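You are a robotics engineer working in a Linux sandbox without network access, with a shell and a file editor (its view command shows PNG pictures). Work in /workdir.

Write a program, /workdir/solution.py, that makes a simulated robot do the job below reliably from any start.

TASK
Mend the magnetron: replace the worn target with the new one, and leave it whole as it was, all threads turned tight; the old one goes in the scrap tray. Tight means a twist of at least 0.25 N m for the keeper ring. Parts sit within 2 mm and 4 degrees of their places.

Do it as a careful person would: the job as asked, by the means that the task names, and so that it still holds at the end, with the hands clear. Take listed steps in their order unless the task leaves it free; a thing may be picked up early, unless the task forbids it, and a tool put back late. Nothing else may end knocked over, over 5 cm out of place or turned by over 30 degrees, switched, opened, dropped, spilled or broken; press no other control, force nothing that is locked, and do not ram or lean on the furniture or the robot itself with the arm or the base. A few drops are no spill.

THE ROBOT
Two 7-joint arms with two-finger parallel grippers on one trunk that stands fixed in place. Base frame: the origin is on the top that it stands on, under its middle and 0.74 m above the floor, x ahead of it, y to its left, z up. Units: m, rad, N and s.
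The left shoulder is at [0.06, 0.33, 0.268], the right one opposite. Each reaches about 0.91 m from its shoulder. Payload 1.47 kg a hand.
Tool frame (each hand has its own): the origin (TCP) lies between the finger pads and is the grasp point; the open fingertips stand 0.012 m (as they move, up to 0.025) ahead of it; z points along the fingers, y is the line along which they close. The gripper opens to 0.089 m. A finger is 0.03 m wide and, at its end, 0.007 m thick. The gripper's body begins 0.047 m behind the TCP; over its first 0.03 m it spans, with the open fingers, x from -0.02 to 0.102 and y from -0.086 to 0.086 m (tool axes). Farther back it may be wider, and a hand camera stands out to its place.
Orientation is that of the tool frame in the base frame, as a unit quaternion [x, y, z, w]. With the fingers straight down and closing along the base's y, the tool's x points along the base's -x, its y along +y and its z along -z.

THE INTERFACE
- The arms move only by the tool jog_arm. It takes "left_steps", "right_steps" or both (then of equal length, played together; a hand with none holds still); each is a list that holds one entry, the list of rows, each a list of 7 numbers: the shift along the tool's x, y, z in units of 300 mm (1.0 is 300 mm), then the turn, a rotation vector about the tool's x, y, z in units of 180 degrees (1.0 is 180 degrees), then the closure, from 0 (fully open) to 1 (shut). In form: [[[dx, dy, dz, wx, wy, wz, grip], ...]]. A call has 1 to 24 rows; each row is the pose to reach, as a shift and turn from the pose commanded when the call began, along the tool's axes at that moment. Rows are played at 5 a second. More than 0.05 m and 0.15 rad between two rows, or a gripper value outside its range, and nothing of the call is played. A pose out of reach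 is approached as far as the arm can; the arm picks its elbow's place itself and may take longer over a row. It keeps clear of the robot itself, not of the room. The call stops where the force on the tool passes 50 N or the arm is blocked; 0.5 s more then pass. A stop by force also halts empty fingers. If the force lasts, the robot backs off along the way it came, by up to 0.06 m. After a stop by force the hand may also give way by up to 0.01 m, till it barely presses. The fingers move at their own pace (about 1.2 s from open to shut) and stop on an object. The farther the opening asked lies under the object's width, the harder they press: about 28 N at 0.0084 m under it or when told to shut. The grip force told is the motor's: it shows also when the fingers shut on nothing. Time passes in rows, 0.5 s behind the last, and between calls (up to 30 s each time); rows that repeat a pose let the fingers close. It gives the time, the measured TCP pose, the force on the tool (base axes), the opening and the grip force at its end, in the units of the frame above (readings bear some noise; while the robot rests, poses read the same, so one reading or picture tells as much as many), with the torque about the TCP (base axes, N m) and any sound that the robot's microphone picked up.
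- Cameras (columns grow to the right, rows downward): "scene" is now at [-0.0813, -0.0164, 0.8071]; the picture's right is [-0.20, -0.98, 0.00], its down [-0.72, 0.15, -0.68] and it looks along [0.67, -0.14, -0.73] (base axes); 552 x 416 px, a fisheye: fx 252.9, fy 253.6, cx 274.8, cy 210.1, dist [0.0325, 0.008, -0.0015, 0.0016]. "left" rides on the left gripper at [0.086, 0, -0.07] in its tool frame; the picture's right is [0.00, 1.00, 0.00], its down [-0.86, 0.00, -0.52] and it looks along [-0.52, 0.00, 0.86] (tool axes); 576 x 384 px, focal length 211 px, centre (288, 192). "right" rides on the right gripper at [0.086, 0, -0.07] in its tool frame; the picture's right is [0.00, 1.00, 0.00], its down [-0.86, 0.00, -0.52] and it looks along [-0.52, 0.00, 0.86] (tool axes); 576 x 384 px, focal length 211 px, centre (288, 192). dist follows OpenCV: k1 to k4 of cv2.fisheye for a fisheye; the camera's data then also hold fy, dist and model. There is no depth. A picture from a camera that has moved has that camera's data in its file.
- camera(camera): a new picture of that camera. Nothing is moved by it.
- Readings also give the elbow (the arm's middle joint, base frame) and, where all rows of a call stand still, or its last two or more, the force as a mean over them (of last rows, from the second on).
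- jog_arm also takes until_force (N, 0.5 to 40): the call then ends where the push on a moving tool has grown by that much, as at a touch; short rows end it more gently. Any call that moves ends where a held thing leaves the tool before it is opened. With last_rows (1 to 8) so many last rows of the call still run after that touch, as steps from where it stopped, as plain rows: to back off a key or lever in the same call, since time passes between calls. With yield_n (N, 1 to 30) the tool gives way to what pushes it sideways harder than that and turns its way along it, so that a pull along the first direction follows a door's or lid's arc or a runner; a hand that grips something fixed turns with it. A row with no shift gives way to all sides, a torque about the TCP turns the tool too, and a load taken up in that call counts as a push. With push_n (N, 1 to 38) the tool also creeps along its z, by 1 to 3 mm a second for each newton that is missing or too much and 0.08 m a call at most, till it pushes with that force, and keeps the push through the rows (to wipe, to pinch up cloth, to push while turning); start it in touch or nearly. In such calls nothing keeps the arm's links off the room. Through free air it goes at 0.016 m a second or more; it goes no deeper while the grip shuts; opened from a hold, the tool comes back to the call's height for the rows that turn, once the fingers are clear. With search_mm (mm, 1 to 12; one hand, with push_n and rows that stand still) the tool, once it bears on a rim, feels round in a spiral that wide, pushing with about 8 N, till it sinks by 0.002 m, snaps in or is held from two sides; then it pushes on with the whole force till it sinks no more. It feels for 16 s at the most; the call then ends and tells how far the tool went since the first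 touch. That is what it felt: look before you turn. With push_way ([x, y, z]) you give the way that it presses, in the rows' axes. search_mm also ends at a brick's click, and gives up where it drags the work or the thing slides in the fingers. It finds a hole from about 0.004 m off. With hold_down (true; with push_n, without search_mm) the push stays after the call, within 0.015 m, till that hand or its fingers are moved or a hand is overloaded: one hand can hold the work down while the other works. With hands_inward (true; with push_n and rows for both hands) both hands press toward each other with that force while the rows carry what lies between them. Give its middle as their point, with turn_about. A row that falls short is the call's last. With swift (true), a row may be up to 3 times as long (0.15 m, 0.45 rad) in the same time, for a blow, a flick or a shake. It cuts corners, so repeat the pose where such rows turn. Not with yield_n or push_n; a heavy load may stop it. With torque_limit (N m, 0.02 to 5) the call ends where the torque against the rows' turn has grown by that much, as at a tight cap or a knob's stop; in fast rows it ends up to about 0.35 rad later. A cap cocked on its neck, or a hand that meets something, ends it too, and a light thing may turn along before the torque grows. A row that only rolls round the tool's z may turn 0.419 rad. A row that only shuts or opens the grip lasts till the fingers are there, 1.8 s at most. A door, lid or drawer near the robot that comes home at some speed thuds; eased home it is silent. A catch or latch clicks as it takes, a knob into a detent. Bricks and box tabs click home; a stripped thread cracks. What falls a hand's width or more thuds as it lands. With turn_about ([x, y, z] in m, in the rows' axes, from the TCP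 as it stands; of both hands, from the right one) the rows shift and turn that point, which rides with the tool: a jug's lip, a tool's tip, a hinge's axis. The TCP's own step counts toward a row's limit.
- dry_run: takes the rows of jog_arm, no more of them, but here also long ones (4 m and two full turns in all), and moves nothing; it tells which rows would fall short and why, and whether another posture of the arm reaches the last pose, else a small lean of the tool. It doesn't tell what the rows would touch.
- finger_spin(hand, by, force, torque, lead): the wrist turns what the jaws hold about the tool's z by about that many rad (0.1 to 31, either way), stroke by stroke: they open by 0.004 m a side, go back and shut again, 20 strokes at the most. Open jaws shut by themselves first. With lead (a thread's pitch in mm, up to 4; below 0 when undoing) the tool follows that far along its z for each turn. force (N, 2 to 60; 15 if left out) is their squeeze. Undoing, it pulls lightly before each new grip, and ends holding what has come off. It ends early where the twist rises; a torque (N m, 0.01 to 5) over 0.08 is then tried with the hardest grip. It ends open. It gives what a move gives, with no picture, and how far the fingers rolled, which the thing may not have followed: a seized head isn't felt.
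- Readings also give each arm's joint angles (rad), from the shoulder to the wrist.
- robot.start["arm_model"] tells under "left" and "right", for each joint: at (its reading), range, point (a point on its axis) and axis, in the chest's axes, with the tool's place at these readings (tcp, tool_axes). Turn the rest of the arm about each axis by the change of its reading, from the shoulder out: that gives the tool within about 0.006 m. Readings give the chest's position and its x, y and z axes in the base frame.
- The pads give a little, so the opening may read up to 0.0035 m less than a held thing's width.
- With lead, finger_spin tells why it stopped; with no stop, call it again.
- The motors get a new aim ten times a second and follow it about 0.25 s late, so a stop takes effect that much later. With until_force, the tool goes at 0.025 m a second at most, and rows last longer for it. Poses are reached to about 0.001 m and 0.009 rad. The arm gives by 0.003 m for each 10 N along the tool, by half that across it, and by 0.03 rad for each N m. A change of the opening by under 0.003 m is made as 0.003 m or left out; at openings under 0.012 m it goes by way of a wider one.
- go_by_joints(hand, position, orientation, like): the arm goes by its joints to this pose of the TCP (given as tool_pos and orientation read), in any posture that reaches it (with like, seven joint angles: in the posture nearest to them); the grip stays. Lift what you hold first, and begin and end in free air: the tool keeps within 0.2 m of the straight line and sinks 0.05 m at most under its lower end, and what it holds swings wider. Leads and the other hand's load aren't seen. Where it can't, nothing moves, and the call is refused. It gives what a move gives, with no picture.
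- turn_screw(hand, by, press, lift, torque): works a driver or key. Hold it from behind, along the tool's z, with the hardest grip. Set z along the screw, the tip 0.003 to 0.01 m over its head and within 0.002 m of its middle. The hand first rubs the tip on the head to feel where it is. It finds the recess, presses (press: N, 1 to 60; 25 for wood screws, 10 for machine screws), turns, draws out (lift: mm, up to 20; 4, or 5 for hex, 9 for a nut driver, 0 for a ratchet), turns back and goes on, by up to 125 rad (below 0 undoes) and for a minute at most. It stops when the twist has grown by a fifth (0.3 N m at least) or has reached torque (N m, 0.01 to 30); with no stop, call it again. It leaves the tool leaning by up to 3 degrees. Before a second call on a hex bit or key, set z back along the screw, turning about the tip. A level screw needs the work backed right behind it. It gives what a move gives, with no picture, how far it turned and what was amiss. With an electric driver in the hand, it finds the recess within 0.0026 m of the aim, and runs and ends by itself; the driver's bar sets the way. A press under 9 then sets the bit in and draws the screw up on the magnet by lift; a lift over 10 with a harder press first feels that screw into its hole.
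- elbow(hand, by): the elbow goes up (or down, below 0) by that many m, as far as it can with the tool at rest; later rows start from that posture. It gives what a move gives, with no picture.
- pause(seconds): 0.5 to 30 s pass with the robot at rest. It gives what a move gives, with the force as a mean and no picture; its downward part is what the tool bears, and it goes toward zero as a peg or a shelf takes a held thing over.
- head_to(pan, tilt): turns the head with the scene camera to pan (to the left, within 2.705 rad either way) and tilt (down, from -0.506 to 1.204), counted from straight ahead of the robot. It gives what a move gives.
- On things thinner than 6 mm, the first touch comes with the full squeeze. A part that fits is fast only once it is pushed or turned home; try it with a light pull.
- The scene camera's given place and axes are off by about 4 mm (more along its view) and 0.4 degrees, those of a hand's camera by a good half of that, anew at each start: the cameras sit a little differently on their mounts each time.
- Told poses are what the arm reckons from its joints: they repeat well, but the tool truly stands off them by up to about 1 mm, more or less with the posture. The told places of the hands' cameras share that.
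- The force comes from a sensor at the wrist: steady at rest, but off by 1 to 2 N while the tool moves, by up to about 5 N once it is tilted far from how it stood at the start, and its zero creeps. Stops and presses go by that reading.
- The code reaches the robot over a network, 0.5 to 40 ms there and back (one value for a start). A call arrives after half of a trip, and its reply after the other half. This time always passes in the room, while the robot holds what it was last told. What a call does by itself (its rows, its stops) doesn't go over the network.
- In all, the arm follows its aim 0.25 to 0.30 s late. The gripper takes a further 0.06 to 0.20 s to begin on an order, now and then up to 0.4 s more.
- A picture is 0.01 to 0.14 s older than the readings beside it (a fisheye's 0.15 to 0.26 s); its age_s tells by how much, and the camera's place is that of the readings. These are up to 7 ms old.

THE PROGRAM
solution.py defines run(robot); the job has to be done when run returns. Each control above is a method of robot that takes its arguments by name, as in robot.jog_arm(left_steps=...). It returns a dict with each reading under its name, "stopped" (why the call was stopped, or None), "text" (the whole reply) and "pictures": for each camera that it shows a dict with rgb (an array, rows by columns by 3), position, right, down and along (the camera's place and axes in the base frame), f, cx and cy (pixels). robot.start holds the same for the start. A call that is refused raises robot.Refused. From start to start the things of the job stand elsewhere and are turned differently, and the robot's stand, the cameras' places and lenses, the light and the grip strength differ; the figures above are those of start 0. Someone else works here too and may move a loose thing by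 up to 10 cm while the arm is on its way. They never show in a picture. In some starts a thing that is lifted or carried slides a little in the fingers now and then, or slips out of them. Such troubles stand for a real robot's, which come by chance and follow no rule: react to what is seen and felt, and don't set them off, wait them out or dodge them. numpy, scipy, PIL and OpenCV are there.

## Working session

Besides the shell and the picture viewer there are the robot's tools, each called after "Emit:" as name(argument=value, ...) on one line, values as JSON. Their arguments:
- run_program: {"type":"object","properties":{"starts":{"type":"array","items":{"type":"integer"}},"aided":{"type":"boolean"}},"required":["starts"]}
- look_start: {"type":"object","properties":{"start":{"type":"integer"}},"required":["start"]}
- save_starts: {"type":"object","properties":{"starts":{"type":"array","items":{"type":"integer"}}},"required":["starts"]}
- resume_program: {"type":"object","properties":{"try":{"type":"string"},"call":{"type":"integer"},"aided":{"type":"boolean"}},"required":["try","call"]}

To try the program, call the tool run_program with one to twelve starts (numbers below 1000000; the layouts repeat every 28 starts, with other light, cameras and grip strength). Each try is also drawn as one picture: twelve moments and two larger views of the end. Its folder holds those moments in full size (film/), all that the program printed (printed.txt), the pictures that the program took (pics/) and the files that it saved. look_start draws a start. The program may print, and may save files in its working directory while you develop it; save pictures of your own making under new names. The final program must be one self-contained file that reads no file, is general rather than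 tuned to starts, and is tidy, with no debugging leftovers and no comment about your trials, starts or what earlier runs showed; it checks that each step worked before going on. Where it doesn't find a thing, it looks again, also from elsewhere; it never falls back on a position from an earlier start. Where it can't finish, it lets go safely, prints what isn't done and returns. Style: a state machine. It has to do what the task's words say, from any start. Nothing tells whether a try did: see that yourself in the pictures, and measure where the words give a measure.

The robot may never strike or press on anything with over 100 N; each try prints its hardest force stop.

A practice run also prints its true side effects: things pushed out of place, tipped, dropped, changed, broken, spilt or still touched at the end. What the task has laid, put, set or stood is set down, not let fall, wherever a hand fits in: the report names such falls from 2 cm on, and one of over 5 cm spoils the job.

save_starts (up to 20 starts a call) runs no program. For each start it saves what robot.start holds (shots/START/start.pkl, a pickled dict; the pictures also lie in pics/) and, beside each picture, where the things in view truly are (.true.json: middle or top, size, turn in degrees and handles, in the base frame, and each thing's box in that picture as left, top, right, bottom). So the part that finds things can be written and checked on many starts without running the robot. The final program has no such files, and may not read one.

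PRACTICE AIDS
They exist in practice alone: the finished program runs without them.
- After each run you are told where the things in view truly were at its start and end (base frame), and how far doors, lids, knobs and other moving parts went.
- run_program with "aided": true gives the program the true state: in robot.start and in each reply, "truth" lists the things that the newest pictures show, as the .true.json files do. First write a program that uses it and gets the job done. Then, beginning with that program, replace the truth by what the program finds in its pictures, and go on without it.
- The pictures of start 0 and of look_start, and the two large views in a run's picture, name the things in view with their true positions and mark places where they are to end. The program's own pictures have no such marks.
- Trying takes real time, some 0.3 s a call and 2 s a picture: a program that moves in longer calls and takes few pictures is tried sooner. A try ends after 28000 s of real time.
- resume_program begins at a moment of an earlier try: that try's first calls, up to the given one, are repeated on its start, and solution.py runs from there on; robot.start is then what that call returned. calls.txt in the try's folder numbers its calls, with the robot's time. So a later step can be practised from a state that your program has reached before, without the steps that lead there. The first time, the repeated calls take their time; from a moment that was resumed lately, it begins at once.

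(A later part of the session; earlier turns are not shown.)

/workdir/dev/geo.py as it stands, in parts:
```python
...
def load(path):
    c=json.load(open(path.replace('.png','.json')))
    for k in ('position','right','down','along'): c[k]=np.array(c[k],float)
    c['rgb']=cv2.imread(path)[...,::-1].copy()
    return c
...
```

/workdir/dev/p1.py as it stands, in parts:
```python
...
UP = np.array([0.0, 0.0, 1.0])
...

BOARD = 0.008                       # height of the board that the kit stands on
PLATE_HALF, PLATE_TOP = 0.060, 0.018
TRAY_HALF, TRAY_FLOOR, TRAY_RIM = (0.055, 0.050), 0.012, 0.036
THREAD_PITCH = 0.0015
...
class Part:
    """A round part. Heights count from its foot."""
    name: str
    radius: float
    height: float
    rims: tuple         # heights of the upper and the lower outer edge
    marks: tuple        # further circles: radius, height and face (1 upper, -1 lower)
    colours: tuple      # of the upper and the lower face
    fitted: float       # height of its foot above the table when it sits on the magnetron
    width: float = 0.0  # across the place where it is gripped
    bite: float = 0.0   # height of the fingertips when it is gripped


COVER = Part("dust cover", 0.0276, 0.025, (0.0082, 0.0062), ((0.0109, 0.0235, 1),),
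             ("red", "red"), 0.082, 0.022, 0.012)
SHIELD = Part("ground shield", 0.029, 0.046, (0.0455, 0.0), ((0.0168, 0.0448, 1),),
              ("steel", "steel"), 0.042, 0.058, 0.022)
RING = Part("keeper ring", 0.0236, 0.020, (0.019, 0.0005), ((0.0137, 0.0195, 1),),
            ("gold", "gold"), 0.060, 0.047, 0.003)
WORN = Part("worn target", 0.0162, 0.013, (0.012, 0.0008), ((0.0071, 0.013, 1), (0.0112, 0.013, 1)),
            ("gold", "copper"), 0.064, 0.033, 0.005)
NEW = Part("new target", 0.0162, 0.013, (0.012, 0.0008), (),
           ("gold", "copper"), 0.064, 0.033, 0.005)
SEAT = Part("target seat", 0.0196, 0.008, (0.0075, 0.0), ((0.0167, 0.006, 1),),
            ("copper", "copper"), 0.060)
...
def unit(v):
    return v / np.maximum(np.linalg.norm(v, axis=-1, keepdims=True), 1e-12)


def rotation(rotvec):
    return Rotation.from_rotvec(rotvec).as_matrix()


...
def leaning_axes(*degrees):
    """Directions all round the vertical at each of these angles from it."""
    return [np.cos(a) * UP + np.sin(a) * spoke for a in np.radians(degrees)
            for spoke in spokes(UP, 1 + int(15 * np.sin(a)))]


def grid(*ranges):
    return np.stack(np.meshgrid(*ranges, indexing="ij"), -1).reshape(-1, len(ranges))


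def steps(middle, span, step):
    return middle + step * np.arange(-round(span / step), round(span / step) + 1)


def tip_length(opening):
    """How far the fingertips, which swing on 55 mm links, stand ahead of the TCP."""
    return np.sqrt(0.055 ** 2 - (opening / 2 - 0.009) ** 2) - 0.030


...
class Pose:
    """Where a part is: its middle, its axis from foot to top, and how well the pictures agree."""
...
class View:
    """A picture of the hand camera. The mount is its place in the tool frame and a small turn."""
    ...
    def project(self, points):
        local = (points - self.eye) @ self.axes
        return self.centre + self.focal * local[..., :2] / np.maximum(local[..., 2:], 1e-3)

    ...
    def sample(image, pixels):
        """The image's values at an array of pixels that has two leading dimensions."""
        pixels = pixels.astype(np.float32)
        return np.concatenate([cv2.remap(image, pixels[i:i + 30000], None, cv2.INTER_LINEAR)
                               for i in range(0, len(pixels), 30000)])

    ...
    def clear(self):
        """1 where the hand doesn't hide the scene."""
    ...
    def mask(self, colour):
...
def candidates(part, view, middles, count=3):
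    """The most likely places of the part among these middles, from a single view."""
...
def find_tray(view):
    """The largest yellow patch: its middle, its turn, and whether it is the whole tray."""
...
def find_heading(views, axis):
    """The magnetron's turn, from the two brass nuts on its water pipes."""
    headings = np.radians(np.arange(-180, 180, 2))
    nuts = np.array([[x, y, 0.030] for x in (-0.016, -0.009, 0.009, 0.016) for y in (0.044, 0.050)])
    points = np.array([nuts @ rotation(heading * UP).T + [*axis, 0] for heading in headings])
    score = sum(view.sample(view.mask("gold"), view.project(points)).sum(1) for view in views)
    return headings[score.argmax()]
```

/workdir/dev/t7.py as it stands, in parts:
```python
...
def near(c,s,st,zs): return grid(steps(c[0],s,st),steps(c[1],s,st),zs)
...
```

```bash
cd /workdir && python3 - <<'EOF'
s=open('dev/p1.py').read()
s=s.replace('''    bite: float = 0.0   # height of the fingertips when it is gripped

''','''    bite: float = 0.0   # height of the fingertips when it is gripped

    def depth(self, axis):
        """How far its lowest point lies under its middle when its axis points that way."""
        return self.height / 2 * abs(axis[2]) + self.radius * np.hypot(*axis[:2])

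''')
s=s.replace("BOARD = 0.008                       # height of the board that the kit stands on\n",
"BOARD = 0.008                       # height of the board that the kit stands on\nBOARD_HALF, BOARD_OFFSET = (0.38, 0.16), (0.0, 0.06)    # the offset is from the magnetron\n")
open('dev/p1.py','w').write(s)
EOF
cat > dev/p2.py <<'EOF'


# ------------------------------------------------------------------------------------- motion

FULL_OPENING = 0.089
SHOULDER = np.array([0.06, -0.33, 0.268])
WORK_POSTURE = [-1.5, -0.35, 1.5, 1.9, 0.35, 1.25, 1.3]
WORK_YAW = np.pi / 2            # the fingers close along x, and the camera is on the right
YAWS = WORK_YAW + np.arange(-9, 31) * 0.1       # what the wrist covers in the working posture
LEANS = np.radians(np.arange(-25, 61, 5))       # at which the gripper's body clears the board
TRAVEL_HEIGHT = 0.14            # of the TCP, at which the fingertips clear the whole kit
LEFT_LIMIT = 0.0                # the leaflet stands beyond this


class Trouble(Exception):
    """A step didn't go as it should."""


def attitude(yaw, lean=0.0):
    """An attitude is a level rotation vector (x, y) that follows a yaw (z) of the downward tool.
    This one leans about the line along which the fingers close, with the camera's side up."""
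    return np.array([-lean * np.sin(yaw), lean * np.cos(yaw), yaw])


def tool_axes(stance):
    return rotation(stance * [1, 1, 0]) @ rotation(stance * UP) @ np.diag([-1.0, 1.0, -1.0])


def within_reach(tcp, tool):
    """Whether the wrist, 0.247 m behind the TCP and 0.076 m aside, is near enough to the shoulder."""
    x, y, z = (SHOULDER - tcp) @ tool
    return np.hypot(np.hypot(x, y) - 0.076, z + 0.247) < 0.638


def reaching(tcp, yaw):
    """The attitude at this yaw that leans outward just enough for the arm to reach the place."""
    about = unit(np.cross(tcp - SHOULDER, UP))
    options = [angle * about + yaw * UP for angle in np.radians(np.arange(0, 46, 3))]
    return next((option for option in options if within_reach(tcp, tool_axes(option))), options[-1])


class Hand:
    """One arm, moved in the base frame. It raises Trouble when it is stopped or loses its load."""

    def __init__(self, robot, side):
        self.robot, self.side = robot, side
        self.attitude = self.aim = attitude(0.0)        # as measured, and as last asked for
        self.load = None
        self.read(robot.start)
        self.closure = max(0.0, 1 - self.opening / FULL_OPENING)

    @property
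    def yaw(self):
        return self.attitude[2]

    def read(self, reply):
        self.tcp = np.array(reply[self.side + "_tool_pos"])
        self.axes = Rotation.from_quat(reply[self.side + "_orientation"]).as_matrix()
        self.opening = reply[self.side + "_width"]
        self.force = np.array(reply[self.side + "_wrist_force"])
        self.twist = reply[self.side + "_moment"][2]
        self.stopped = reply.get("stopped")
        lean = unit(np.cross(self.axes[:, 2], UP)) * np.arccos(np.clip(-self.axes[2, 2], -1, 1))
        closing = rotation(-lean) @ self.axes[:, 1]
        turned = np.arctan2(-closing[0], closing[1]) - self.yaw
        self.attitude = lean + (self.yaw + (turned + np.pi) % (2 * np.pi) - np.pi) * UP
        if self.load and self.opening < self.load.width - 0.006:
            name, self.load = self.load.name, None
            raise Trouble(f"the {name} has left the fingers")

    def row(self, position, stance):
        turn = Rotation.from_matrix(self.axes.T @ tool_axes(stance)).as_rotvec()
        return [*((position - self.tcp) @ self.axes / 0.3), *(turn / np.pi)]

    def jog(self, rows, **options):
        rows = [[*map(float, row), self.closure] for row in rows]
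        self.read(self.robot.jog_arm(**{self.side + "_steps": [rows]}, **options))

    def stay(self, rows=1, **options):
        self.jog([[0] * 6] * rows, **options)

    def rest(self):
        self.read(self.robot.pause(seconds=0.5))

    def move(self, goal, stance=None, step=0.04, **options):
        """Goes in a straight line. With until_force, returns whether it ended at a touch."""
        goal = np.array(goal, float)
        self.aim = self.aim if stance is None else stance
        for _ in range(8):
            shift, turn = goal - self.tcp, self.aim - self.attitude
            count = 1 + int(max(np.linalg.norm(shift) / step, np.linalg.norm(turn) / 0.12))
            shares = np.arange(1, min(count, 21) + 1) / count
            self.jog([self.row(self.tcp + share * shift, self.attitude + share * turn)
                      for share in shares], **options)
            if self.stopped and "until_force" in options:
                return True
            if self.stopped or shares[-1] == 1:
                break
        if (self.stopped or np.linalg.norm(goal - self.tcp) > 0.005
                or np.linalg.norm(self.aim - self.attitude) > 0.1):
            raise Trouble(f"the hand didn't get to {np.round(goal, 3)}")
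        return False

    def to_height(self, z, **options):
        return self.move([*self.tcp[:2], z], **options)

    def travel(self, goal, stance=None):
        """Goes to a place over the kit, rising first."""
        if self.tcp[2] < TRAVEL_HEIGHT - 0.01:
            self.to_height(TRAVEL_HEIGHT)
        self.move(goal, reaching(np.array(goal), WORK_YAW) if stance is None else stance)

    def align(self, goal):
        """Settles over the goal. The arm ignores tiny steps, so each comes with a small bob."""
        self.move(goal)
        for _ in range(6):
            if np.linalg.norm((goal - self.tcp)[:2]) < 0.0003:
                break
            self.jog([self.row(goal + 0.0016 * UP, self.aim), self.row(goal, self.aim)])

    def roll(self, angle, step, **options):
        """Turns the downward tool about its axis, clockwise from above for a positive angle."""
        count = int(np.ceil(abs(angle) / step))
        self.jog([[0, 0, 0, 0, 0, angle * k / count / np.pi] for k in range(1, count + 1)], **options)
        self.aim = attitude(self.yaw)

    def open(self, opening):
        self.load = None
        self.closure = max(0.0, 1 - opening / FULL_OPENING)
        self.stay()

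    def close_on(self, part):
        self.closure = 1.0
        self.stay()
        if abs(self.opening - part.width) > 0.003:
            raise Trouble(f"the fingers closed to {self.opening:.3f} m, not on the {part.name}")
        self.load = part


def hand_points(opening):
    """Points on the fingers, the gripper's body and the wrist, in the tool frame."""
    finger = [(0, 0), (0.007, 0), (0.012, 0.02), (0.022, 0.035), (0.035, 0.055)]
    fingers = [[x, side * (opening / 2 + out), tip_length(opening) - back]
               for x in (-0.015, 0, 0.015) for side in (-1, 1) for out, back in finger]
    body = grid(np.linspace(-0.02, 0.102, 8), np.linspace(-0.086, 0.086, 10), [-0.047, -0.077])
    wrist = grid([-0.05], np.linspace(-0.06, 0.06, 7), np.arange(-0.3, -0.08, 0.02))
    return np.vstack([fingers, body, wrist])


@dataclass
class Block:
    """An upright obstacle: a box, grown all round by a radius. A hollow one is only its walls."""
    middle: np.ndarray
    top: float
    half: tuple = (0.0, 0.0)
    turn: float = 0.0
    radius: float = 0.0
    hollow: bool = False

    def distance(self, points):
        level = (points[:, :2] - self.middle[:2]) @ rotation(self.turn * UP)[:2, :2]
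        beyond = np.abs(level) - self.half
        aside = np.linalg.norm(np.maximum(beyond, 0), axis=1) + np.minimum(beyond.max(1), 0)
        aside = np.abs(aside) - 0.003 if self.hollow else aside - self.radius
        return np.maximum(aside, points[:, 2] - self.top).min()


def grip_point(part, pose, tool):
    """Where the TCP has to be for the pads to bear on the part's wall and clear its support."""
    tip = pose.middle + (part.bite + 0.006 - part.height / 2) * pose.axis + 0.006 * tool[:, 2]
    floor = max(pose.middle[2] - part.depth(pose.axis), BOARD * (pose.tilt > 0))
    tip[2] = max(tip[2], floor + 0.003 + 0.015 * abs(tool[2, 0]))
    return tip - tip_length(part.width) * tool[:, 2]


def righting_lean(axis):
    """The lean that would stand a held part upright, given its axis in the tool frame."""
    return np.arctan2(axis[0], -axis[2])


# ------------------------------------------------------------------------------------ the job

TIGHT = 0.25                    # N m that the keeper ring needs
THREAD_START = 0.0645           # height of the ring's foot as the thread takes
STROKE = 3.1                    # of the wrist on the ring, upward from the lowest yaw
GAP = 0.013                     # by which the fingers open wider than a part
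TRIES_PER_STEP = 10
SURVEY_PLACES = [(0.56, -0.24), (0.70, -0.22), (0.42, -0.22), (0.56, -0.10), (0.70, -0.10), (0.36, -0.10)]
FIELD = (np.arange(0.15, 0.95, 0.003), np.arange(-0.42, 0.06, 0.003))
PARKING = [(-0.22, 0.01), (-0.16, 0.08), (-0.14, -0.03), (-0.21, -0.07), (-0.12, 0.15),
           (-0.21, 0.15), (0.0, 0.15), (0.13, -0.06), (0.13, 0.06)]     # from the magnetron
LIES_ON = {COVER: SHIELD, SHIELD: RING, RING: NEW, NEW: SEAT, WORN: SEAT}


class Goal(Enum):
    BOARD = "on the board"
    TRAY = "in the scrap tray"
    MAGNETRON = "on the magnetron"


PLAN = [(COVER, Goal.BOARD), (SHIELD, Goal.BOARD), (RING, Goal.BOARD), (WORN, Goal.TRAY),
        (NEW, Goal.MAGNETRON), (RING, Goal.MAGNETRON), (SHIELD, Goal.MAGNETRON), (COVER, Goal.MAGNETRON)]


class State(Enum):
    PREPARE = auto()
    SURVEY = auto()
    SIGHT = auto()
    LOCATE = auto()
    GRIP = auto()
    UNSCREW = auto()
    LIFT = auto()
    PARK = auto()
    DISCARD = auto()
    INSERT = auto()
    SCREW = auto()
    TIGHTEN = auto()
    RECOVER = auto()
    FINISH = auto()
    DONE = auto()


class Job:
    """The state machine. Each state is a method of the same name that returns the next state."""

    def __init__(self, robot):
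        self.robot = robot
        self.hand = Hand(robot, "right")
        camera = robot.start["pictures"]["right"]["position"]
        self.mount = np.array([*((camera - self.hand.tcp) @ self.hand.axes), 0, 0, 0])
        self.plan = list(PLAN)
        self.tries = 0
        self.axis = self.heading = self.home = self.tray = None
        self.poses = {}         # where the parts that aren't fitted were last seen
        self.held = None        # the held part's pose in the tool frame
        self.felt_home = False  # the hand has felt the part go home on the magnetron

    def run(self):
        state = State.PREPARE
        while state is not State.DONE:
            try:
                state = getattr(self, state.name.lower())()
            except (Trouble, self.robot.Refused) as trouble:
                print(f"{state.name}: {trouble}")
                state = self.after_trouble(state)
        for part, goal in self.plan:
            print(f"Not done: the {part.name} is still to be put {goal.value}.")
        if not self.plan:
            print("The target is replaced and the magnetron is whole again.")

    def after_trouble(self, state):
        self.tries += 1
        if state is State.FINISH:
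            return State.DONE
        if self.tries > TRIES_PER_STEP + 2:
            return State.FINISH
        if state in (State.PREPARE, State.SURVEY):
            return state
        if self.hand.load and state not in (State.UNSCREW, State.SCREW, State.TIGHTEN):
            return State.PARK
        return State.RECOVER

    @property
    def part(self):
        return self.plan[0][0]

    @property
    def goal(self):
        return self.plan[0][1]

    # ---- seeing

    def look(self):
        self.hand.rest()
        picture = self.robot.camera(camera="right")["pictures"]["right"]
        return View(picture, self.hand.tcp, self.hand.axes, self.hand.opening, self.mount)

    def look_at(self, place, ahead, height=TRAVEL_HEIGHT):
        """A view with the TCP that far beyond the place; the camera is 86 mm short of the TCP."""
        self.hand.travel([max(place[0], 0.26), min(place[1] + ahead, LEFT_LIMIT), height])
        return self.look()

    def look_around(self, near=None):
        """Yields views of the whole bench, beginning nearest to the given place."""
        places = SURVEY_PLACES
        if near is not None:
            places = sorted(places, key=lambda p: np.hypot(p[0] - near[0], p[1] - near[1]))
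        for place in places:
            yield self.look_at(place, 0.0, 0.26)

    def fitted_pose(self, part):
        return Pose(np.array([*self.axis, part.fitted + part.height / 2]))

    def off_axis(self, pose):
        return np.linalg.norm(pose.middle[:2] - self.axis)

    def inspect(self, part, guess):
        """Looks closely, from two sides, for the part near the guess. Returns its pose or None,
        and the view from above."""
        views = [self.look_at(guess.middle, 0.07), self.look_at(guess.middle, -0.015)]
        x, y, z = guess.middle
        around = steps(x, 0.014, 0.002), steps(y, 0.014, 0.002)
        raised = z > 0.055
        pose = match(part, views, grid(*around, steps(z, 0.004, 0.004)), [UP], raised)
        if pose.quality < 0.72 or not raised and part in (WORN, NEW):
            highest = 0.1 if self.off_axis(guess) < 0.06 else 0.03
            heights = np.arange(part.height / 2, highest + part.radius, 0.004)
            other = match(part, views, grid(*around, heights), leaning_axes(0, 15, 30))
            pose = max(pose, other, key=lambda p: p.quality)
        taken = any(np.linalg.norm(pose.middle - known.middle) < 0.008
                    for other, known in self.poses.items() if other is not part)
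        return pose if pose.quality > 0.6 and not taken else None, views[0]

    def find(self, part, guess):
        """Finds the part: where it should be, else near there, else anywhere on the bench."""
        views = self.look_around(None if guess is None else guess.middle)
        if guess is not None:
            pose, view = self.inspect(part, guess)
            if pose:
                return pose
            views = chain([view], views)
        middles = grid(*FIELD, np.array([BOARD, part.fitted]) + part.height / 2)
        for view in views:
            for guess in candidates(part, view, middles):
                pose, _ = self.inspect(part, guess)
                if pose:
                    return pose
                middles = middles[np.linalg.norm(middles - guess.middle, axis=1) > 0.012]
        raise Trouble(f"can't find the {part.name}")

    def locate_tray(self):
        for tray in chain([self.tray], map(find_tray, self.look_around())):
            for _ in range(3):
                if tray is None:
                    break
                before, tray = tray, find_tray(self.look_at(tray.middle, 0.04, 0.19))
                if tray and tray.whole and np.linalg.norm(tray.middle - before.middle) < 0.02:
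                    self.tray = tray
                    return
        raise Trouble("can't find the scrap tray")

    def note_axis(self, pose):
        self.axis = pose.middle[:2] if self.off_axis(pose) > 0.0015 else (self.axis + pose.middle[:2]) / 2

    def settled(self, pose):
        """The pose, made exact where it is within the camera's error of a resting place."""
        if pose.tilt > 8:
            return pose
        x, y, foot = pose.middle - self.part.height / 2 * UP
        foot = next((z for z in (self.part.fitted, BOARD, 0.0) if abs(foot - z) < 0.0028), foot)
        return Pose(np.array([x, y, foot + self.part.height / 2]))

    def at_goal(self, pose):
        if self.goal is Goal.MAGNETRON:
            off = pose.middle - self.fitted_pose(self.part).middle
            return self.felt_home and np.linalg.norm(off) < 0.0035 and pose.tilt < 7
        if self.goal is Goal.TRAY:
            off = (pose.middle[:2] - self.tray.middle) @ rotation(self.tray.turn * UP)[:2, :2]
            return all(np.abs(off) + 0.012 < TRAY_HALF) and pose.middle[2] < TRAY_RIM - 0.006
        resting = pose.tilt < 8 and pose.middle[2] - self.part.height / 2 < BOARD + 0.003
        return resting and self.off_axis(pose) > 0.11

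    def measure_hold(self):
        """Updates the held part's place. Returns by how much it has slid and tipped."""
        view, hand = self.look(), self.hand
        middles = self.held.middle + grid(steps(0, 0.008, 0.0016), [0], steps(0.003, 0.008, 0.0016))
        axes = [rotation(angle * hand.axes[:, 1]) @ UP for angle in np.radians(steps(0, 36, 6))]
        pose = match(self.part, [view], hand.tcp + middles @ hand.axes.T, axes)
        if pose.quality < 0.5:
            raise Trouble(f"can't make out the {self.part.name} in the fingers")
        before, self.held.middle = self.held.middle, (pose.middle - hand.tcp) @ hand.axes * [1, 0, 1]
        return np.linalg.norm(self.held.middle - before), pose.tilt

    # ---- room to work

    def stack_top(self):
        base = LIES_ON[self.part]
        return base.fitted + base.height

    def obstacles(self):
        pipes = self.axis + rotation(self.heading * UP)[:2, 1] * 0.035
        blocks = [Block(self.axis, PLATE_TOP, (PLATE_HALF, PLATE_HALF), self.heading),
                  Block(pipes, 0.037, (0.019, 0.019), self.heading),
                  Block(self.axis, self.stack_top(), radius=0.029),
                  Block(self.tray.middle, TRAY_RIM, TRAY_HALF, self.tray.turn, hollow=True),
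                  Block(self.home + BOARD_OFFSET, BOARD - 0.003, BOARD_HALF),
                  Block(np.array([self.home[0], LEFT_LIMIT + 0.36]), 0.3, (1.0, 0.3))]
        return blocks + [Block(pose.middle, pose.middle[2] + part.depth(pose.axis), radius=part.radius)
                         for part, pose in self.poses.items() if part is not self.part]

    def room(self, blocks, tcp, tool):
        """How far the opened hand keeps from things, up to 6 mm; below 0 if it is out of reach."""
        if not all(within_reach(np.array([*tcp[:2], z]), tool) for z in (tcp[2], TRAVEL_HEIGHT)):
            return -1.0
        points = tcp + hand_points(self.part.width + GAP) @ tool.T
        return min(0.006, *(block.distance(points) for block in blocks))

    def grip_attitude(self, pose):
        """The attitude with room for the hand that closes square to the part's axis, lets the part
        be stood upright, and is otherwise nearest to the usual one."""
        blocks = self.obstacles()

        def merit(option):
            tool = tool_axes(attitude(*option))
            axis = pose.axis @ tool
            lean = righting_lean(axis)
            left_over = abs(lean - np.clip(lean, LEANS[0], LEANS[-1])) * (self.goal is not Goal.TRAY)
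            return (self.room(blocks, grip_point(self.part, pose, tool), tool) - 0.05 * abs(axis[1])
                    - 0.004 * left_over - 0.003 * abs(option[1]) - 0.0003 * abs(option[0] - WORK_YAW))

        return attitude(*max(grid(YAWS, LEANS), key=merit))

    def parking(self):
        """A free place on the board, and an attitude that stands the held part upright there."""
        blocks = self.obstacles()
        lean = np.clip(righting_lean(self.held.axis), LEANS[0], LEANS[-1])
        places = list(self.home + np.roll(PARKING, -(self.tries // 3), 0))

        def merit(option):
            place, stance = places[int(option[0])], attitude(option[1], lean)
            around = min(block.distance(np.array([[*place, BOARD]])) for block in blocks
                         if block.top > BOARD)
            return (self.room(blocks, self.tcp_for(place, BOARD, stance), tool_axes(stance))
                    + min(around, 0.045) - 0.0001 * (option[0] + abs(option[1] - WORK_YAW)))

        index, yaw = max(grid(range(len(places)), YAWS[::3]), key=merit)
        return places[int(index)], attitude(yaw, lean)

    # ---- handling

    def tcp_for(self, place, floor, stance=None):
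        """Where the TCP has to be for the held part to stand at this place on this floor."""
        tool = tool_axes(self.hand.aim if stance is None else stance)
        return np.array([*place, floor + self.part.depth(tool @ self.held.axis)]) - tool @ self.held.middle

    def foot_height(self):
        return self.hand.tcp[2] - self.tcp_for(self.axis, 0.0)[2]

    def carry(self, place, stance):
        """Takes the held part over the place, high enough to clear the magnetron."""
        hand, floor = self.hand, self.stack_top() + 0.016
        if self.foot_height() < floor - 0.002:
            hand.to_height(self.tcp_for(place, floor)[2], step=0.012)
        hand.move(self.tcp_for(place, floor, stance), stance, step=0.02)

    def lower_onto(self, place, floor):
        """Lowers the held part till it touches, then lets go of it."""
        hand = self.hand
        hand.move(self.tcp_for(place, floor + 0.016), step=0.02)
        if not hand.move(self.tcp_for(place, floor - 0.014), step=0.002, until_force=3):
            raise Trouble(f"felt nothing under the {self.part.name}")
        self.release()

    def release(self):
        hand = self.hand
        self.poses[self.part] = Pose(hand.tcp + hand.axes @ self.held.middle)
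        hand.open(self.part.width + GAP)
        hand.to_height(hand.tcp[2] + 0.012, step=0.006)

    def regrip_ring(self, yaw, foot):
        hand = self.hand
        hand.open(RING.width + GAP)
        goal = np.array([*self.axis, foot + RING.bite + tip_length(RING.width)])
        hand.move(goal, attitude(yaw))
        hand.align(goal)
        hand.close_on(RING)
        self.held.middle = np.array([0, 0, hand.tcp[2] - foot - RING.height / 2])

    # ---- states

    def prepare(self):
        """Takes the left hand out of the way and brings the right arm into its working posture."""
        left, hand = Hand(self.robot, "left"), self.hand
        left.to_height(0.40)
        left.move([0.50, 0.18, 0.40])
        hand.attitude = hand.aim = attitude(WORK_YAW)
        hand.read(self.robot.go_by_joints(
            hand="right", position=[*SURVEY_PLACES[0], 0.30], like=WORK_POSTURE,
            orientation=Rotation.from_matrix(tool_axes(hand.aim)).as_quat().tolist()))
        hand.open(FULL_OPENING)
        return State.SURVEY

    def survey(self):
        """Finds the magnetron by its cover and calibrates the camera on it; then the rest."""
        middles = grid(*FIELD, [COVER.fitted + COVER.height / 2])
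        for wide in self.look_around():
            found = candidates(COVER, wide, middles)
            if found and found[0].quality > 0.45:
                break
        else:
            raise Trouble("can't find the magnetron")
        views, place = [wide], found[0].middle * [1, 1, 0]
        for yaw, ahead, z in ((WORK_YAW, 0.0, 0.24), (WORK_YAW, 0.07, 0.14), (0.6, 0.0, 0.135),
                              (0.6, 0.06, 0.135), (2.4, 0.0, 0.135), (2.4, 0.06, 0.135),
                              (4.2, 0.06, 0.135), (4.2, 0.0, 0.135), (WORK_YAW, 0.0, 0.135)):
            self.hand.move(place - ahead * tool_axes(attitude(yaw))[:, 0] + z * UP, attitude(yaw))
            views.append(self.look())
        mount, pose, error = calibrate(views, self.mount, found[0])
        if error > 0.8:
            raise Trouble("the views of the cover don't agree")
        self.mount = mount
        self.axis = self.home = pose.middle[:2]
        self.heading = find_heading(views, self.axis)
        self.locate_tray()
        self.poses[NEW] = self.find(NEW, None)
        self.tries = 0
        return State.SIGHT

    def sight(self):
        """Looks at the place that the part is to go to, while the hand is still empty."""
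        if self.goal is Goal.TRAY:
            self.locate_tray()
        elif self.goal is Goal.MAGNETRON and self.tries and self.off_axis(self.poses[self.part]) > 0.06:
            base = LIES_ON[self.part]
            self.note_axis(self.find(base, self.fitted_pose(base)))
        return State.LOCATE

    def locate(self):
        """Finds the part. If it is at its goal the next step begins, else it is fetched."""
        part, untouched = self.part, self.part not in self.poses
        pose = self.poses[part] = self.find(part, self.poses.get(part) or self.fitted_pose(part))
        done = self.at_goal(pose)
        if untouched and pose.middle[2] > 0.055 or done and self.goal is Goal.MAGNETRON:
            self.note_axis(pose)
        if not done:
            self.tries += 1
            return State.GRIP if self.tries <= TRIES_PER_STEP else State.FINISH
        if self.goal is Goal.MAGNETRON:
            del self.poses[part]
        self.plan.pop(0)
        self.tries, self.felt_home = 0, False
        return State.SIGHT if self.plan else State.FINISH

    def grip(self):
        hand, part = self.hand, self.part
        pose = self.settled(self.poses[part])
        mounted = self.off_axis(pose) < 0.008 and pose.middle[2] > 0.055
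        if mounted and self.off_axis(pose) < 0.002:
            pose.middle[:2] = self.axis
        stance = attitude(WORK_YAW) if mounted else self.grip_attitude(pose)
        tool = tool_axes(stance)
        goal = grip_point(part, pose, tool)
        self.felt_home = False
        hand.open(part.width + GAP)
        hand.travel([*goal[:2], TRAVEL_HEIGHT], stance)
        hand.align(goal + (2 * part.depth(pose.axis) - part.bite + 0.008) * UP)
        if hand.move(goal, step=0.004, until_force=4):
            hand.to_height(hand.tcp[2] + 0.0025)
            if hand.tcp[2] - goal[2] > part.height - part.bite - 0.002:
                raise Trouble(f"the fingers met something above the {part.name}")
        hand.close_on(part)
        self.held = Pose((pose.middle - hand.tcp) @ tool * [1, 0, 1], unit(pose.axis @ tool * [1, 0, 1]))
        return State.UNSCREW if part is RING and mounted and pose.tilt == 0 else State.LIFT

    def unscrew(self):
        """Undoes the ring stroke by stroke, pressing down so that the magnetron doesn't turn along,
        and pulls lightly after each stroke to feel whether it is off."""
        hand, foot = self.hand, min(self.foot_height(), THREAD_START)
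        for stroke in range(12):
            before = hand.tcp[2]
            hand.stay(4, push_n=6, push_way=[0, 0, -1])
            if hand.tcp[2] - before > 0.003:
                return State.LIFT
            self.regrip_ring(YAWS[0], foot)
            if stroke == 0:
                hand.roll(-0.5, 0.1, push_n=12)
            hand.roll(hand.yaw - YAWS[0] - STROKE, 0.3, push_n=5, torque_limit=0.2)
            foot = min(foot + THREAD_PITCH * (hand.yaw - YAWS[0]) / (2 * np.pi), THREAD_START)
        raise Trouble("the keeper ring doesn't come off")

    def lift(self):
        """Draws the part out gently. Only one that is held straight goes on to the magnetron."""
        self.hand.to_height(self.hand.tcp[2] + 0.006, step=0.002)
        if self.goal is Goal.TRAY:
            return State.DISCARD
        straight = abs(righting_lean(self.held.axis)) < 0.02
        return State.INSERT if straight and self.goal is Goal.MAGNETRON else State.PARK

    def park(self):
        """Stands the part on the board."""
        place, stance = self.parking()
        self.carry(place, stance)
        self.lower_onto(place, BOARD)
        return State.LOCATE if self.goal is Goal.BOARD else State.SIGHT

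    def discard(self):
        """Lays the part in the scrap tray, once the tray's floor is seen under it."""
        place = self.tray.middle
        self.carry(place, reaching(np.array([*place, TRAVEL_HEIGHT]), WORK_YAW))
        view = self.look()
        pixels = view.project(grid(*(steps(c, 0.03, 0.005) for c in place), [TRAY_FLOOR])[None])
        if view.sample(view.mask("gold"), pixels).sum() < 0.85 * view.sample(view.clear, pixels).sum():
            raise Trouble("the scrap tray isn't where it was")
        self.lower_onto(place, TRAY_FLOOR)
        return State.LOCATE

    def insert(self):
        """Lowers the part into its place, feeling for it if it stops on a rim."""
        hand, part = self.hand, self.part
        self.carry(self.axis, attitude(WORK_YAW))
        slid, tipped = self.measure_hold()
        if tipped > (7 if part is NEW else 4) or slid > 0.0035:
            raise Trouble(f"the {part.name} has shifted in the fingers")
        home = THREAD_START if part is RING else part.fitted
        hand.align(self.tcp_for(self.axis, self.stack_top() + 0.005))
        if not hand.move(self.tcp_for(self.axis, home - 0.005), step=0.002, until_force=3):
            raise Trouble(f"felt nothing under the {part.name}")
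        if self.foot_height() > home + 0.0014:
            hand.stay(4, push_n=5, search_mm=3)
        if self.foot_height() > home + 0.0022:
            raise Trouble(f"the {part.name} doesn't go into its place")
        if part is RING:
            return State.SCREW
        self.release()
        self.felt_home = True
        return State.LOCATE

    def screw(self):
        """Runs the ring down its thread till the twist rises."""
        hand, foot, start = self.hand, THREAD_START, YAWS[0] + STROKE
        for _ in range(10):
            self.regrip_ring(start, foot)
            hand.roll(STROKE, 0.25, push_n=5, torque_limit=0.2)
            foot = max(foot - THREAD_PITCH * (start - hand.yaw) / (2 * np.pi), RING.fitted)
            if hand.stopped and foot < RING.fitted + 0.001:
                return State.TIGHTEN
            if hand.stopped:
                break
        raise Trouble("the keeper ring doesn't run down its thread")

    def tighten(self):
        """Turns slowly, pressing down, till the wrist reads a twist well over the one asked for."""
        for yaw in (2.6, 3.2, 2.0):
            self.regrip_ring(yaw, RING.fitted)
            self.hand.roll(0.6, 0.025, push_n=12, torque_limit=1.5 * TIGHT)
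            if self.hand.stopped:
                self.release()
                self.felt_home = True
                return State.LOCATE
        raise Trouble("the keeper ring doesn't get tight")

    def recover(self):
        """Opens the hand, and notes that a part that it has had is to be looked for under it."""
        hand = self.hand
        if self.held and hand.tcp[2] < TRAVEL_HEIGHT + 0.01:
            x, y, _ = hand.tcp + hand.axes @ self.held.middle
            self.poses[self.part] = Pose(np.array([x, y, BOARD + self.part.height / 2]))
        self.held = None
        hand.open(self.part.width + GAP)
        return State.SIGHT

    def finish(self):
        """Sets down what may still be in the hand, and takes the hand clear."""
        hand = self.hand
        if hand.load:
            hand.to_height(BOARD, step=0.003, until_force=3)
            self.release()
        hand.travel([*hand.tcp[:2], 0.25])
        return State.DONE


def run(robot):
    Job(robot).run()
EOF
cat > dev/dbg.py <<'EOF'


# ======== development wrapper ========
import pickle as _pk, time as _time
np.set_printoptions(precision=4,suppress=True,linewidth=200)
_S={'n':0,'t':0,'truth':{},'call':0,'what':''}
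_LOG=open('log.txt','w',buffering=1)
import builtins as _b
def print(*a):
    _b.print(*a); _b.print(*a,file=_LOG)
_read=Hand.read
def _r(self,reply):
    _S['t']=reply.get('time',_S['t']); s=self.side
    _b.print(f"  [{_S['t']:.1f}] {_S['what']} p={reply[s+'_tool_pos']} w={reply[s+'_width']} F={reply[s+'_wrist_force']} M={reply[s+'_moment']} q7={reply[s+'_joint angles'][6]} {(reply.get('stopped') or '')[:130]}",file=_LOG); _S['what']=''
    _read(self,reply)
Hand.read=_r
_jog=Hand.jog
def _j(self,rows,**o):
    _S['what']=f"jog{len(rows)} c={self.closure:.2f} {o or ''}"; _jog(self,rows,**o)
Hand.jog=_j
def _look(self):
    self.hand.rest(); rep=self.robot.camera(camera='right'); pic=rep['pictures']['right']; _S['n']+=1
    for t in rep.get('truth',[]): _S['truth'][t['name']]=t
    _pk.dump((_S.get('state','')+' '+(self.part.name if self.plan else ''),self.hand.tcp,self.hand.axes,self.hand.opening,dict(pic,mount=self.mount),rep.get('truth',[])),open(f"k{_S['n']:02d}.pkl",'wb'))
    return View(pic,self.hand.tcp,self.hand.axes,self.hand.opening,self.mount)
Job.look=_look
def _cmp(part,p):
    T=_S['truth'].get(part.name)
    return f"{part.name} {np.round(p.middle,4)} tilt {p.tilt:.0f} q {p.quality:.2f}"+(f" | err {np.round((p.middle-T['centre'])*1e3,1)} tilt {T['tilt']}" if T else '')
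_match=match
def match(part,views,middles,axes,*a):
    t=_time.process_time(); p=_match(part,views,middles,axes,*a)
    if _S.get('incal') is None: _b.print(f"@   k{_S['n']} match[{len(axes)}] {_cmp(part,p)} {_time.process_time()-t:.1f}s",file=_LOG)
    return p
_cal=calibrate
def calibrate(v,m,p):
    _S['incal']=1; r=_cal(v,m,p); del _S['incal']; _b.print('@   calib',np.round((r[0]-m)*1e3,1),r[1].middle,'err %.2f'%r[2],file=_LOG); return r
for _st in State:
    if _st is State.DONE: continue
    def _w(f,name):
        def g(self):
            _S['state']=name
            _b.print(f"@ {name.lower()} {self.part.name if self.plan else ''} t={_S['t']:.0f} tries {self.tries}",file=_LOG)
            return f(self)
        return g
    setattr(Job,_st.name.lower(),_w(getattr(Job,_st.name.lower()),_st.name))
_rel=Job.release
def _release(self):
    _b.print(f"@   release foot {self.foot_height():.4f} held {np.round(self.held.middle*1e3,1)} F {self.hand.force} Mz {self.hand.twist} att {np.round(self.hand.attitude,2)}",file=_LOG); _rel(self)
Job.release=_release
EOF
cat dev/p1.py dev/p2.py dev/dbg.py > solution.py && python3 -c "
import runpy,os
os.chdir('/tmp'); runpy.run_path('/workdir/solution.py')"; python3 -m pyflakes solution.py 2>&1 | head
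```

```text
python3.13: No module named pyflakes
```

```bash
cd /workdir && python3 - <<'EOF'
s=open('dev/p2.py').read()
s=s.replace('''        self.poses[self.part] = Pose(hand.tcp + hand.axes @ self.held.middle)
        hand.open(self.part.width + GAP)
''','''        self.poses[self.part], self.held = Pose(hand.tcp + hand.axes @ self.held.middle), None
        hand.open(self.part.width + GAP)
''')
s=s.replace('''        """Opens the hand, and notes that a part that it has had is to be looked for under it."""
        hand = self.hand
        if self.held and hand.tcp[2] < TRAVEL_HEIGHT + 0.01:
            x, y, _ = hand.tcp + hand.axes @ self.held.middle
            self.poses[self.part] = Pose(np.array([x, y, BOARD + self.part.height / 2]))
        self.held = None
        hand.open(self.part.width + GAP)
''','''        """Opens the hand, and notes that a part that it has had is to be looked for under it."""
        hand, part = self.hand, self.part
        if self.held:
            pose = self.poses[part] = Pose(hand.tcp + hand.axes @ self.held.middle)
            pose.middle[2] = (part.fitted if self.off_axis(pose) < 0.02 else BOARD) + part.height / 2
            self.held = None
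        if hand.closure == 1:
            hand.open(max(hand.opening, part.width) + GAP)
''')
open('dev/p2.py','w').write(s)
EOF
cat dev/p1.py dev/p2.py dev/dbg.py > solution.py
```

```text
(no output)
```

Emit:
run_program(starts=[1,9,26,4], aided=true)

```text
start 1: the program ran to its end; ended at 656 s after 473 calls; force stops 0; side effects: none; picture: runs/024_start1/film.png
truly, at the start (base frame, m): new target middle [0.561, -0.293, 0.014], turned -175.0 degrees; ground shield middle [0.51, -0.19, 0.065], turned 0.0 degrees; dust cover middle [0.51, -0.19, 0.095], turned 0.0 degrees; scrap top [0.763, -0.214, 0.012], turned 70.0 degrees; magnetron leaflet middle [0.613, 0.172, 0.133], turned 7.0 degrees; grey kit board middle [0.51, -0.13, 0.004], turned 0.0 degrees; magnetron middle [0.51, -0.19, 0.038], turned 0.0 degrees
truly, at the end (base frame, m): new target middle [0.509, -0.19, 0.07], turned -172.0 degrees; ground shield middle [0.51, -0.19, 0.065], turned 36.0 degrees; dust cover middle [0.51, -0.19, 0.095], turned 0.0 degrees; worn target middle [0.763, -0.211, 0.019], turned -1.0 degrees; scrap top [0.763, -0.214, 0.012], turned 70.0 degrees; magnetron middle [0.51, -0.19, 0.038], turned -1.0 degrees; grey kit board middle [0.51, -0.13, 0.004], turned 0.0 degrees; magnetron leaflet middle [0.613, 0.172, 0.133], turned 7.0 degrees; scrap tray middle [0.763, -0.214, 0.022], turned 70.0 degrees
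GRIP: the fingers closed to 0.000 m, not on the ground shield
The target is replaced and the magnetron is whole again.

start 9: the program ran to its end; ended at 674 s after 505 calls; force stops 0; side effects: none; picture: runs/024_start9/film.png
truly, at the start (base frame, m): new target middle [0.583, -0.287, 0.015], turned 119.0 degrees; ground shield middle [0.56, -0.19, 0.065], turned 0.0 degrees; dust cover middle [0.56, -0.19, 0.095], turned 0.0 degrees; scrap top [0.723, -0.302, 0.011], turned 169.0 degrees; magnetron middle [0.56, -0.19, 0.038], turned 0.0 degrees; magnetron leaflet middle [0.555, 0.183, 0.133], turned 7.0 degrees; grey kit board middle [0.56, -0.13, 0.004], turned 0.0 degrees
truly, at the end (base frame, m): new target middle [0.559, -0.188, 0.07], turned 115.0 degrees; ground shield middle [0.56, -0.189, 0.065], turned -1.0 degrees; dust cover middle [0.56, -0.188, 0.095], turned 1.0 degrees; worn target middle [0.724, -0.304, 0.017], turned -2.0 degrees; scrap top [0.723, -0.303, 0.011], turned 169.0 degrees; magnetron middle [0.559, -0.189, 0.038], turned -2.0 degrees; grey kit board middle [0.56, -0.13, 0.004], turned 0.0 degrees; scrap tray middle [0.723, -0.304, 0.02], turned 169.0 degrees; magnetron leaflet middle [0.555, 0.183, 0.133], turned 7.0 degrees
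INSERT: the new target doesn't go into its place
GRIP: the fingers closed to 0.000 m, not on the new target
The target is replaced and the magnetron is whole again.

start 26: the program ran to its end; ended at 607 s after 465 calls; force stops 0; side effects: none; picture: runs/024_start26/film.png
truly, at the start (base frame, m): new target middle [0.766, -0.183, 0.015], turned 157.0 degrees; ground shield middle [0.51, -0.19, 0.065], turned 0.0 degrees; dust cover middle [0.51, -0.19, 0.095], turned 0.0 degrees; scrap top [0.659, -0.184, 0.012], turned 92.0 degrees; magnetron leaflet middle [0.562, 0.156, 0.133], turned 4.0 degrees; magnetron middle [0.51, -0.19, 0.038], turned 0.0 degrees; grey kit board middle [0.51, -0.13, 0.004], turned 0.0 degrees; scrap tray middle [0.659, -0.184, 0.022], turned 92.0 degrees
truly, at the end (base frame, m): ground shield middle [0.51, -0.189, 0.065], turned 1.0 degrees; dust cover middle [0.51, -0.189, 0.095], turned 19.0 degrees; worn target middle [0.66, -0.184, 0.019], turned -1.0 degrees; scrap top [0.659, -0.184, 0.012], turned 92.0 degrees; magnetron middle [0.509, -0.188, 0.038], turned -1.0 degrees; grey kit board middle [0.51, -0.13, 0.004], turned 0.0 degrees; scrap tray middle [0.659, -0.184, 0.022], turned 92.0 degrees; magnetron leaflet middle [0.562, 0.156, 0.133], turned 4.0 degrees
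PARK: the dust cover has left the fingers
The target is replaced and the magnetron is whole again.

start 4: the program ran to its end; ended at 615 s after 452 calls; force stops 0; side effects: none; picture: runs/024_start4/film.png
truly, at the start (base frame, m): new target middle [0.697, -0.284, 0.015], turned 57.0 degrees; ground shield middle [0.51, -0.19, 0.065], turned 0.0 degrees; dust cover middle [0.51, -0.19, 0.095], turned 0.0 degrees; scrap top [0.66, -0.11, 0.012], turned 0.0 degrees; magnetron leaflet middle [0.566, 0.148, 0.133], turned -3.0 degrees; magnetron middle [0.51, -0.19, 0.038], turned 0.0 degrees; grey kit board middle [0.51, -0.13, 0.004], turned 0.0 degrees; scrap tray middle [0.66, -0.11, 0.022], turned 0.0 degrees
truly, at the end (base frame, m): new target middle [0.508, -0.19, 0.07], turned 58.0 degrees; ground shield middle [0.508, -0.191, 0.065], turned 0.0 degrees; dust cover middle [0.507, -0.19, 0.095], turned 0.0 degrees; worn target middle [0.66, -0.108, 0.019], turned -6.0 degrees; scrap top [0.66, -0.11, 0.012], turned 0.0 degrees; magnetron middle [0.508, -0.19, 0.038], turned -2.0 degrees; grey kit board middle [0.51, -0.13, 0.004], turned 0.0 degrees; scrap tray middle [0.66, -0.11, 0.022], turned 0.0 degrees; magnetron leaflet middle [0.566, 0.148, 0.133], turned -3.0 degrees
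INSERT: the new target has left the fingers
The target is replaced and the magnetron is whole again.
```

```bash
cd /workdir; grep -v '^  \[' runs/024_start1/log.txt | cut -c1-170 | sed -n 25,110p
```

```text
@ locate keeper ring t=119 tries 0
@   k25 match[1] keeper ring [ 0.5099 -0.19    0.0699] tilt 1 q 0.77 | err [-0.1  0.  -0.1] tilt 0 0.1s
@ grip keeper ring t=124 tries 1
@ unscrew keeper ring t=131 tries 1
@ lift keeper ring t=238 tries 1
@ park keeper ring t=239 tries 1
@   release foot 0.0081 held [ 0.   0.  15.9] F [0.2 0.4 0.3] Mz -0.02 att [0.   0.   1.57]
@ locate keeper ring t=250 tries 1
@   k27 match[1] keeper ring [ 0.3696 -0.219   0.0176] tilt 1 q 0.96 | err [-0.4  1.  -0.4] tilt 0 0.1s
@ sight worn target t=257 tries 0
@ locate worn target t=261 tries 0
@   k30 match[1] worn target [ 0.5096 -0.1891  0.0704] tilt 2 q 0.93 | err [-0.4 -0.1 -0.6] tilt 0 0.1s
@ grip worn target t=266 tries 1
@ lift worn target t=276 tries 1
@ discard worn target t=278 tries 1
@   release foot 0.0115 held [ 0.5  0.  22.8] F [0.3 0.5 0.4] Mz -0.01 att [ 0.01 -0.05  1.57]
@ locate worn target t=290 tries 1
@   k33 match[1] worn target [ 0.7627 -0.2109  0.0178] tilt 1 q 0.98 | err [-0.3  0.1 -1.2] tilt 0 0.1s
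@   k33 match[13] worn target [ 0.7627 -0.2109  0.0178] tilt 1 q 0.98 | err [-0.3  0.1 -1.2] tilt 0 1.1s
@ sight new target t=295 tries 0
@ locate new target t=295 tries 0
@   k35 match[1] new target [ 0.5613 -0.2937  0.0121] tilt 26 q 0.94 | err [ 0.3  0.3 -0.9] tilt 29 0.1s
@   k35 match[13] new target [ 0.5612 -0.2937  0.0121] tilt 26 q 0.96 | err [ 0.2  0.3 -0.9] tilt 29 0.4s
@ grip new target t=302 tries 1
@ lift new target t=311 tries 1
@ park new target t=312 tries 1
@   release foot 0.0085 held [-2.7  0.  23.3] F [0.  0.4 1.3] Mz 0.0 att [-0.45  0.    1.58]
@ sight new target t=324 tries 1
@   k37 match[1] target seat [ 0.5097 -0.189   0.0629] tilt 3 q 0.76 0.1s
@ locate new target t=330 tries 1
@   k39 match[1] new target [ 0.2999 -0.2593  0.0133] tilt 2 q 0.97 | err [-0.1  0.7 -1.7] tilt 0 0.1s
@   k39 match[13] new target [ 0.2999 -0.2593  0.0133] tilt 2 q 0.97 | err [-0.1  0.7 -1.7] tilt 0 0.4s
@ grip new target t=335 tries 2
@ lift new target t=348 tries 2
@ insert new target t=350 tries 2
@   k40 match[13] new target [ 0.5104 -0.1917  0.0903] tilt 3 q 0.93 | err [-0.6 -0.7  0.3] tilt 0 0.1s
@   release foot 0.0649 held [ 1.9  0.  21.9] F [0.9 1.  0.7] Mz 0.0 att [0.01 0.   1.58]
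@ locate new target t=371 tries 2
@   k42 match[1] new target [ 0.5094 -0.1907  0.0719] tilt 1 q 0.66 | err [ 0.4 -0.7  0.9] tilt 0 0.1s
@   k42 match[13] new target [ 0.5094 -0.1907  0.0719] tilt 1 q 0.70 | err [ 0.4 -0.7  0.9] tilt 0 1.0s
@ sight keeper ring t=376 tries 0
@ locate keeper ring t=376 tries 0
@   k44 match[1] keeper ring [ 0.3695 -0.2195  0.0177] tilt 1 q 0.95 | err [-0.5  0.5 -0.3] tilt 0 0.1s
@ grip keeper ring t=382 tries 1
@ lift keeper ring t=392 tries 1
@ insert keeper ring t=393 tries 1
@   k45 match[13] keeper ring [ 0.5094 -0.1905  0.1021] tilt 1 q 0.89 | err [-0.6 -0.5  0.1] tilt 0 0.1s
@ screw keeper ring t=411 tries 1
@ tighten keeper ring t=519 tries 1
@   release foot 0.0535 held [ 0.   0.  16.6] F [1.6 2.1 0.2] Mz 0.0 att [-0.   -0.    2.16]
@ locate keeper ring t=534 tries 1
@   k47 match[1] keeper ring [ 0.5094 -0.1894  0.0694] tilt 1 q 0.88 | err [-0.6  0.6 -0.6] tilt 0 0.1s
@ sight ground shield t=540 tries 0
@ locate ground shield t=540 tries 0
@   k49 match[1] ground shield [ 0.3499 -0.1107  0.03  ] tilt 1 q 0.88 | err [-0.1  0.3 -1. ] tilt 0 0.1s
@ grip ground shield t=545 tries 1
GRIP: the fingers closed to 0.000 m, not on the ground shield
@ recover ground shield t=555 tries 2
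@ sight ground shield t=556 tries 2
@   k51 match[1] keeper ring [ 0.5096 -0.1894  0.07  ] tilt 1 q 0.88 | err [-0.4  0.6  0. ] tilt 0 0.1s
@ locate ground shield t=562 tries 2
@   k53 match[1] ground shield [ 0.3495 -0.1238  0.0204] tilt 1 q 0.28 | err [-14.5  46.2 -10.6] tilt 0 0.1s
@   k53 match[13] ground shield [ 0.3476 -0.122   0.0234] tilt 23 q 0.27 | err [-16.4  48.   -7.6] tilt 0 1.2s
@   k55 match[1] ground shield [ 0.4653 -0.1581  0.066 ] tilt 3 q 0.17 | err [101.3  11.9  35. ] tilt 0 0.1s
@   k55 match[13] ground shield [ 0.4682 -0.1592  0.0171] tilt 32 q 0.27 | err [104.2  10.8 -13.9] tilt 0 1.1s
@   k57 match[1] ground shield [ 0.5088 -0.1723  0.0386] tilt 4 q 0.17 | err [144.8  -2.3   7.6] tilt 0 0.1s
@   k57 match[13] ground shield [ 0.5215 -0.1543  0.1197] tilt 31 q 0.28 | err [157.5  15.7  88.7] tilt 0 3.1s
@   k59 match[1] ground shield [ 0.3637 -0.1703  0.0302] tilt 1 q 0.86 | err [-0.3 -0.3 -0.8] tilt 0 0.1s
@ grip ground shield t=590 tries 3
@ lift ground shield t=599 tries 3
@ insert ground shield t=600 tries 3
@   k60 match[13] ground shield [ 0.5103 -0.1895  0.1182] tilt 0 q 0.86 | err [ 0.3  0.5 -0.8] tilt 0 0.2s
@   release foot 0.0417 held [ 0.4  0.  21.1] F [-0.4  0.1  0.1] Mz -0.01 att [ 0.   -0.    1.57]
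@ locate ground shield t=616 tries 3
@   k62 match[1] ground shield [ 0.5096 -0.1903  0.0641] tilt 1 q 0.83 | err [-0.4 -0.3 -0.9] tilt 0 0.1s
@ sight dust cover t=621 tries 0
@ locate dust cover t=621 tries 0
@   k64 match[1] dust cover [ 0.291  -0.1793  0.0205] tilt 1 q 0.85 | err [-0.   0.7 -0.5] tilt 0 0.1s
@ grip dust cover t=627 tries 1
@ lift dust cover t=635 tries 1
@ insert dust cover t=636 tries 1
@   k65 match[13] dust cover [ 0.5083 -0.1905  0.1171] tilt 1 q 0.85 | err [ 0.3 -0.5  0.1] tilt 0 0.1s
@   release foot 0.0818 held [ 0.8 -0.  24.7] F [-0.3  0.   0.5] Mz -0.01 att [-0.   -0.    1.57]
@ locate dust cover t=649 tries 1
@   k67 match[1] dust cover [ 0.5102 -0.1897  0.0944] tilt 0 q 0.87 | err [ 0.2  0.3 -0.6] tilt 0 0.1s
@ finish  t=654 tries 0
```

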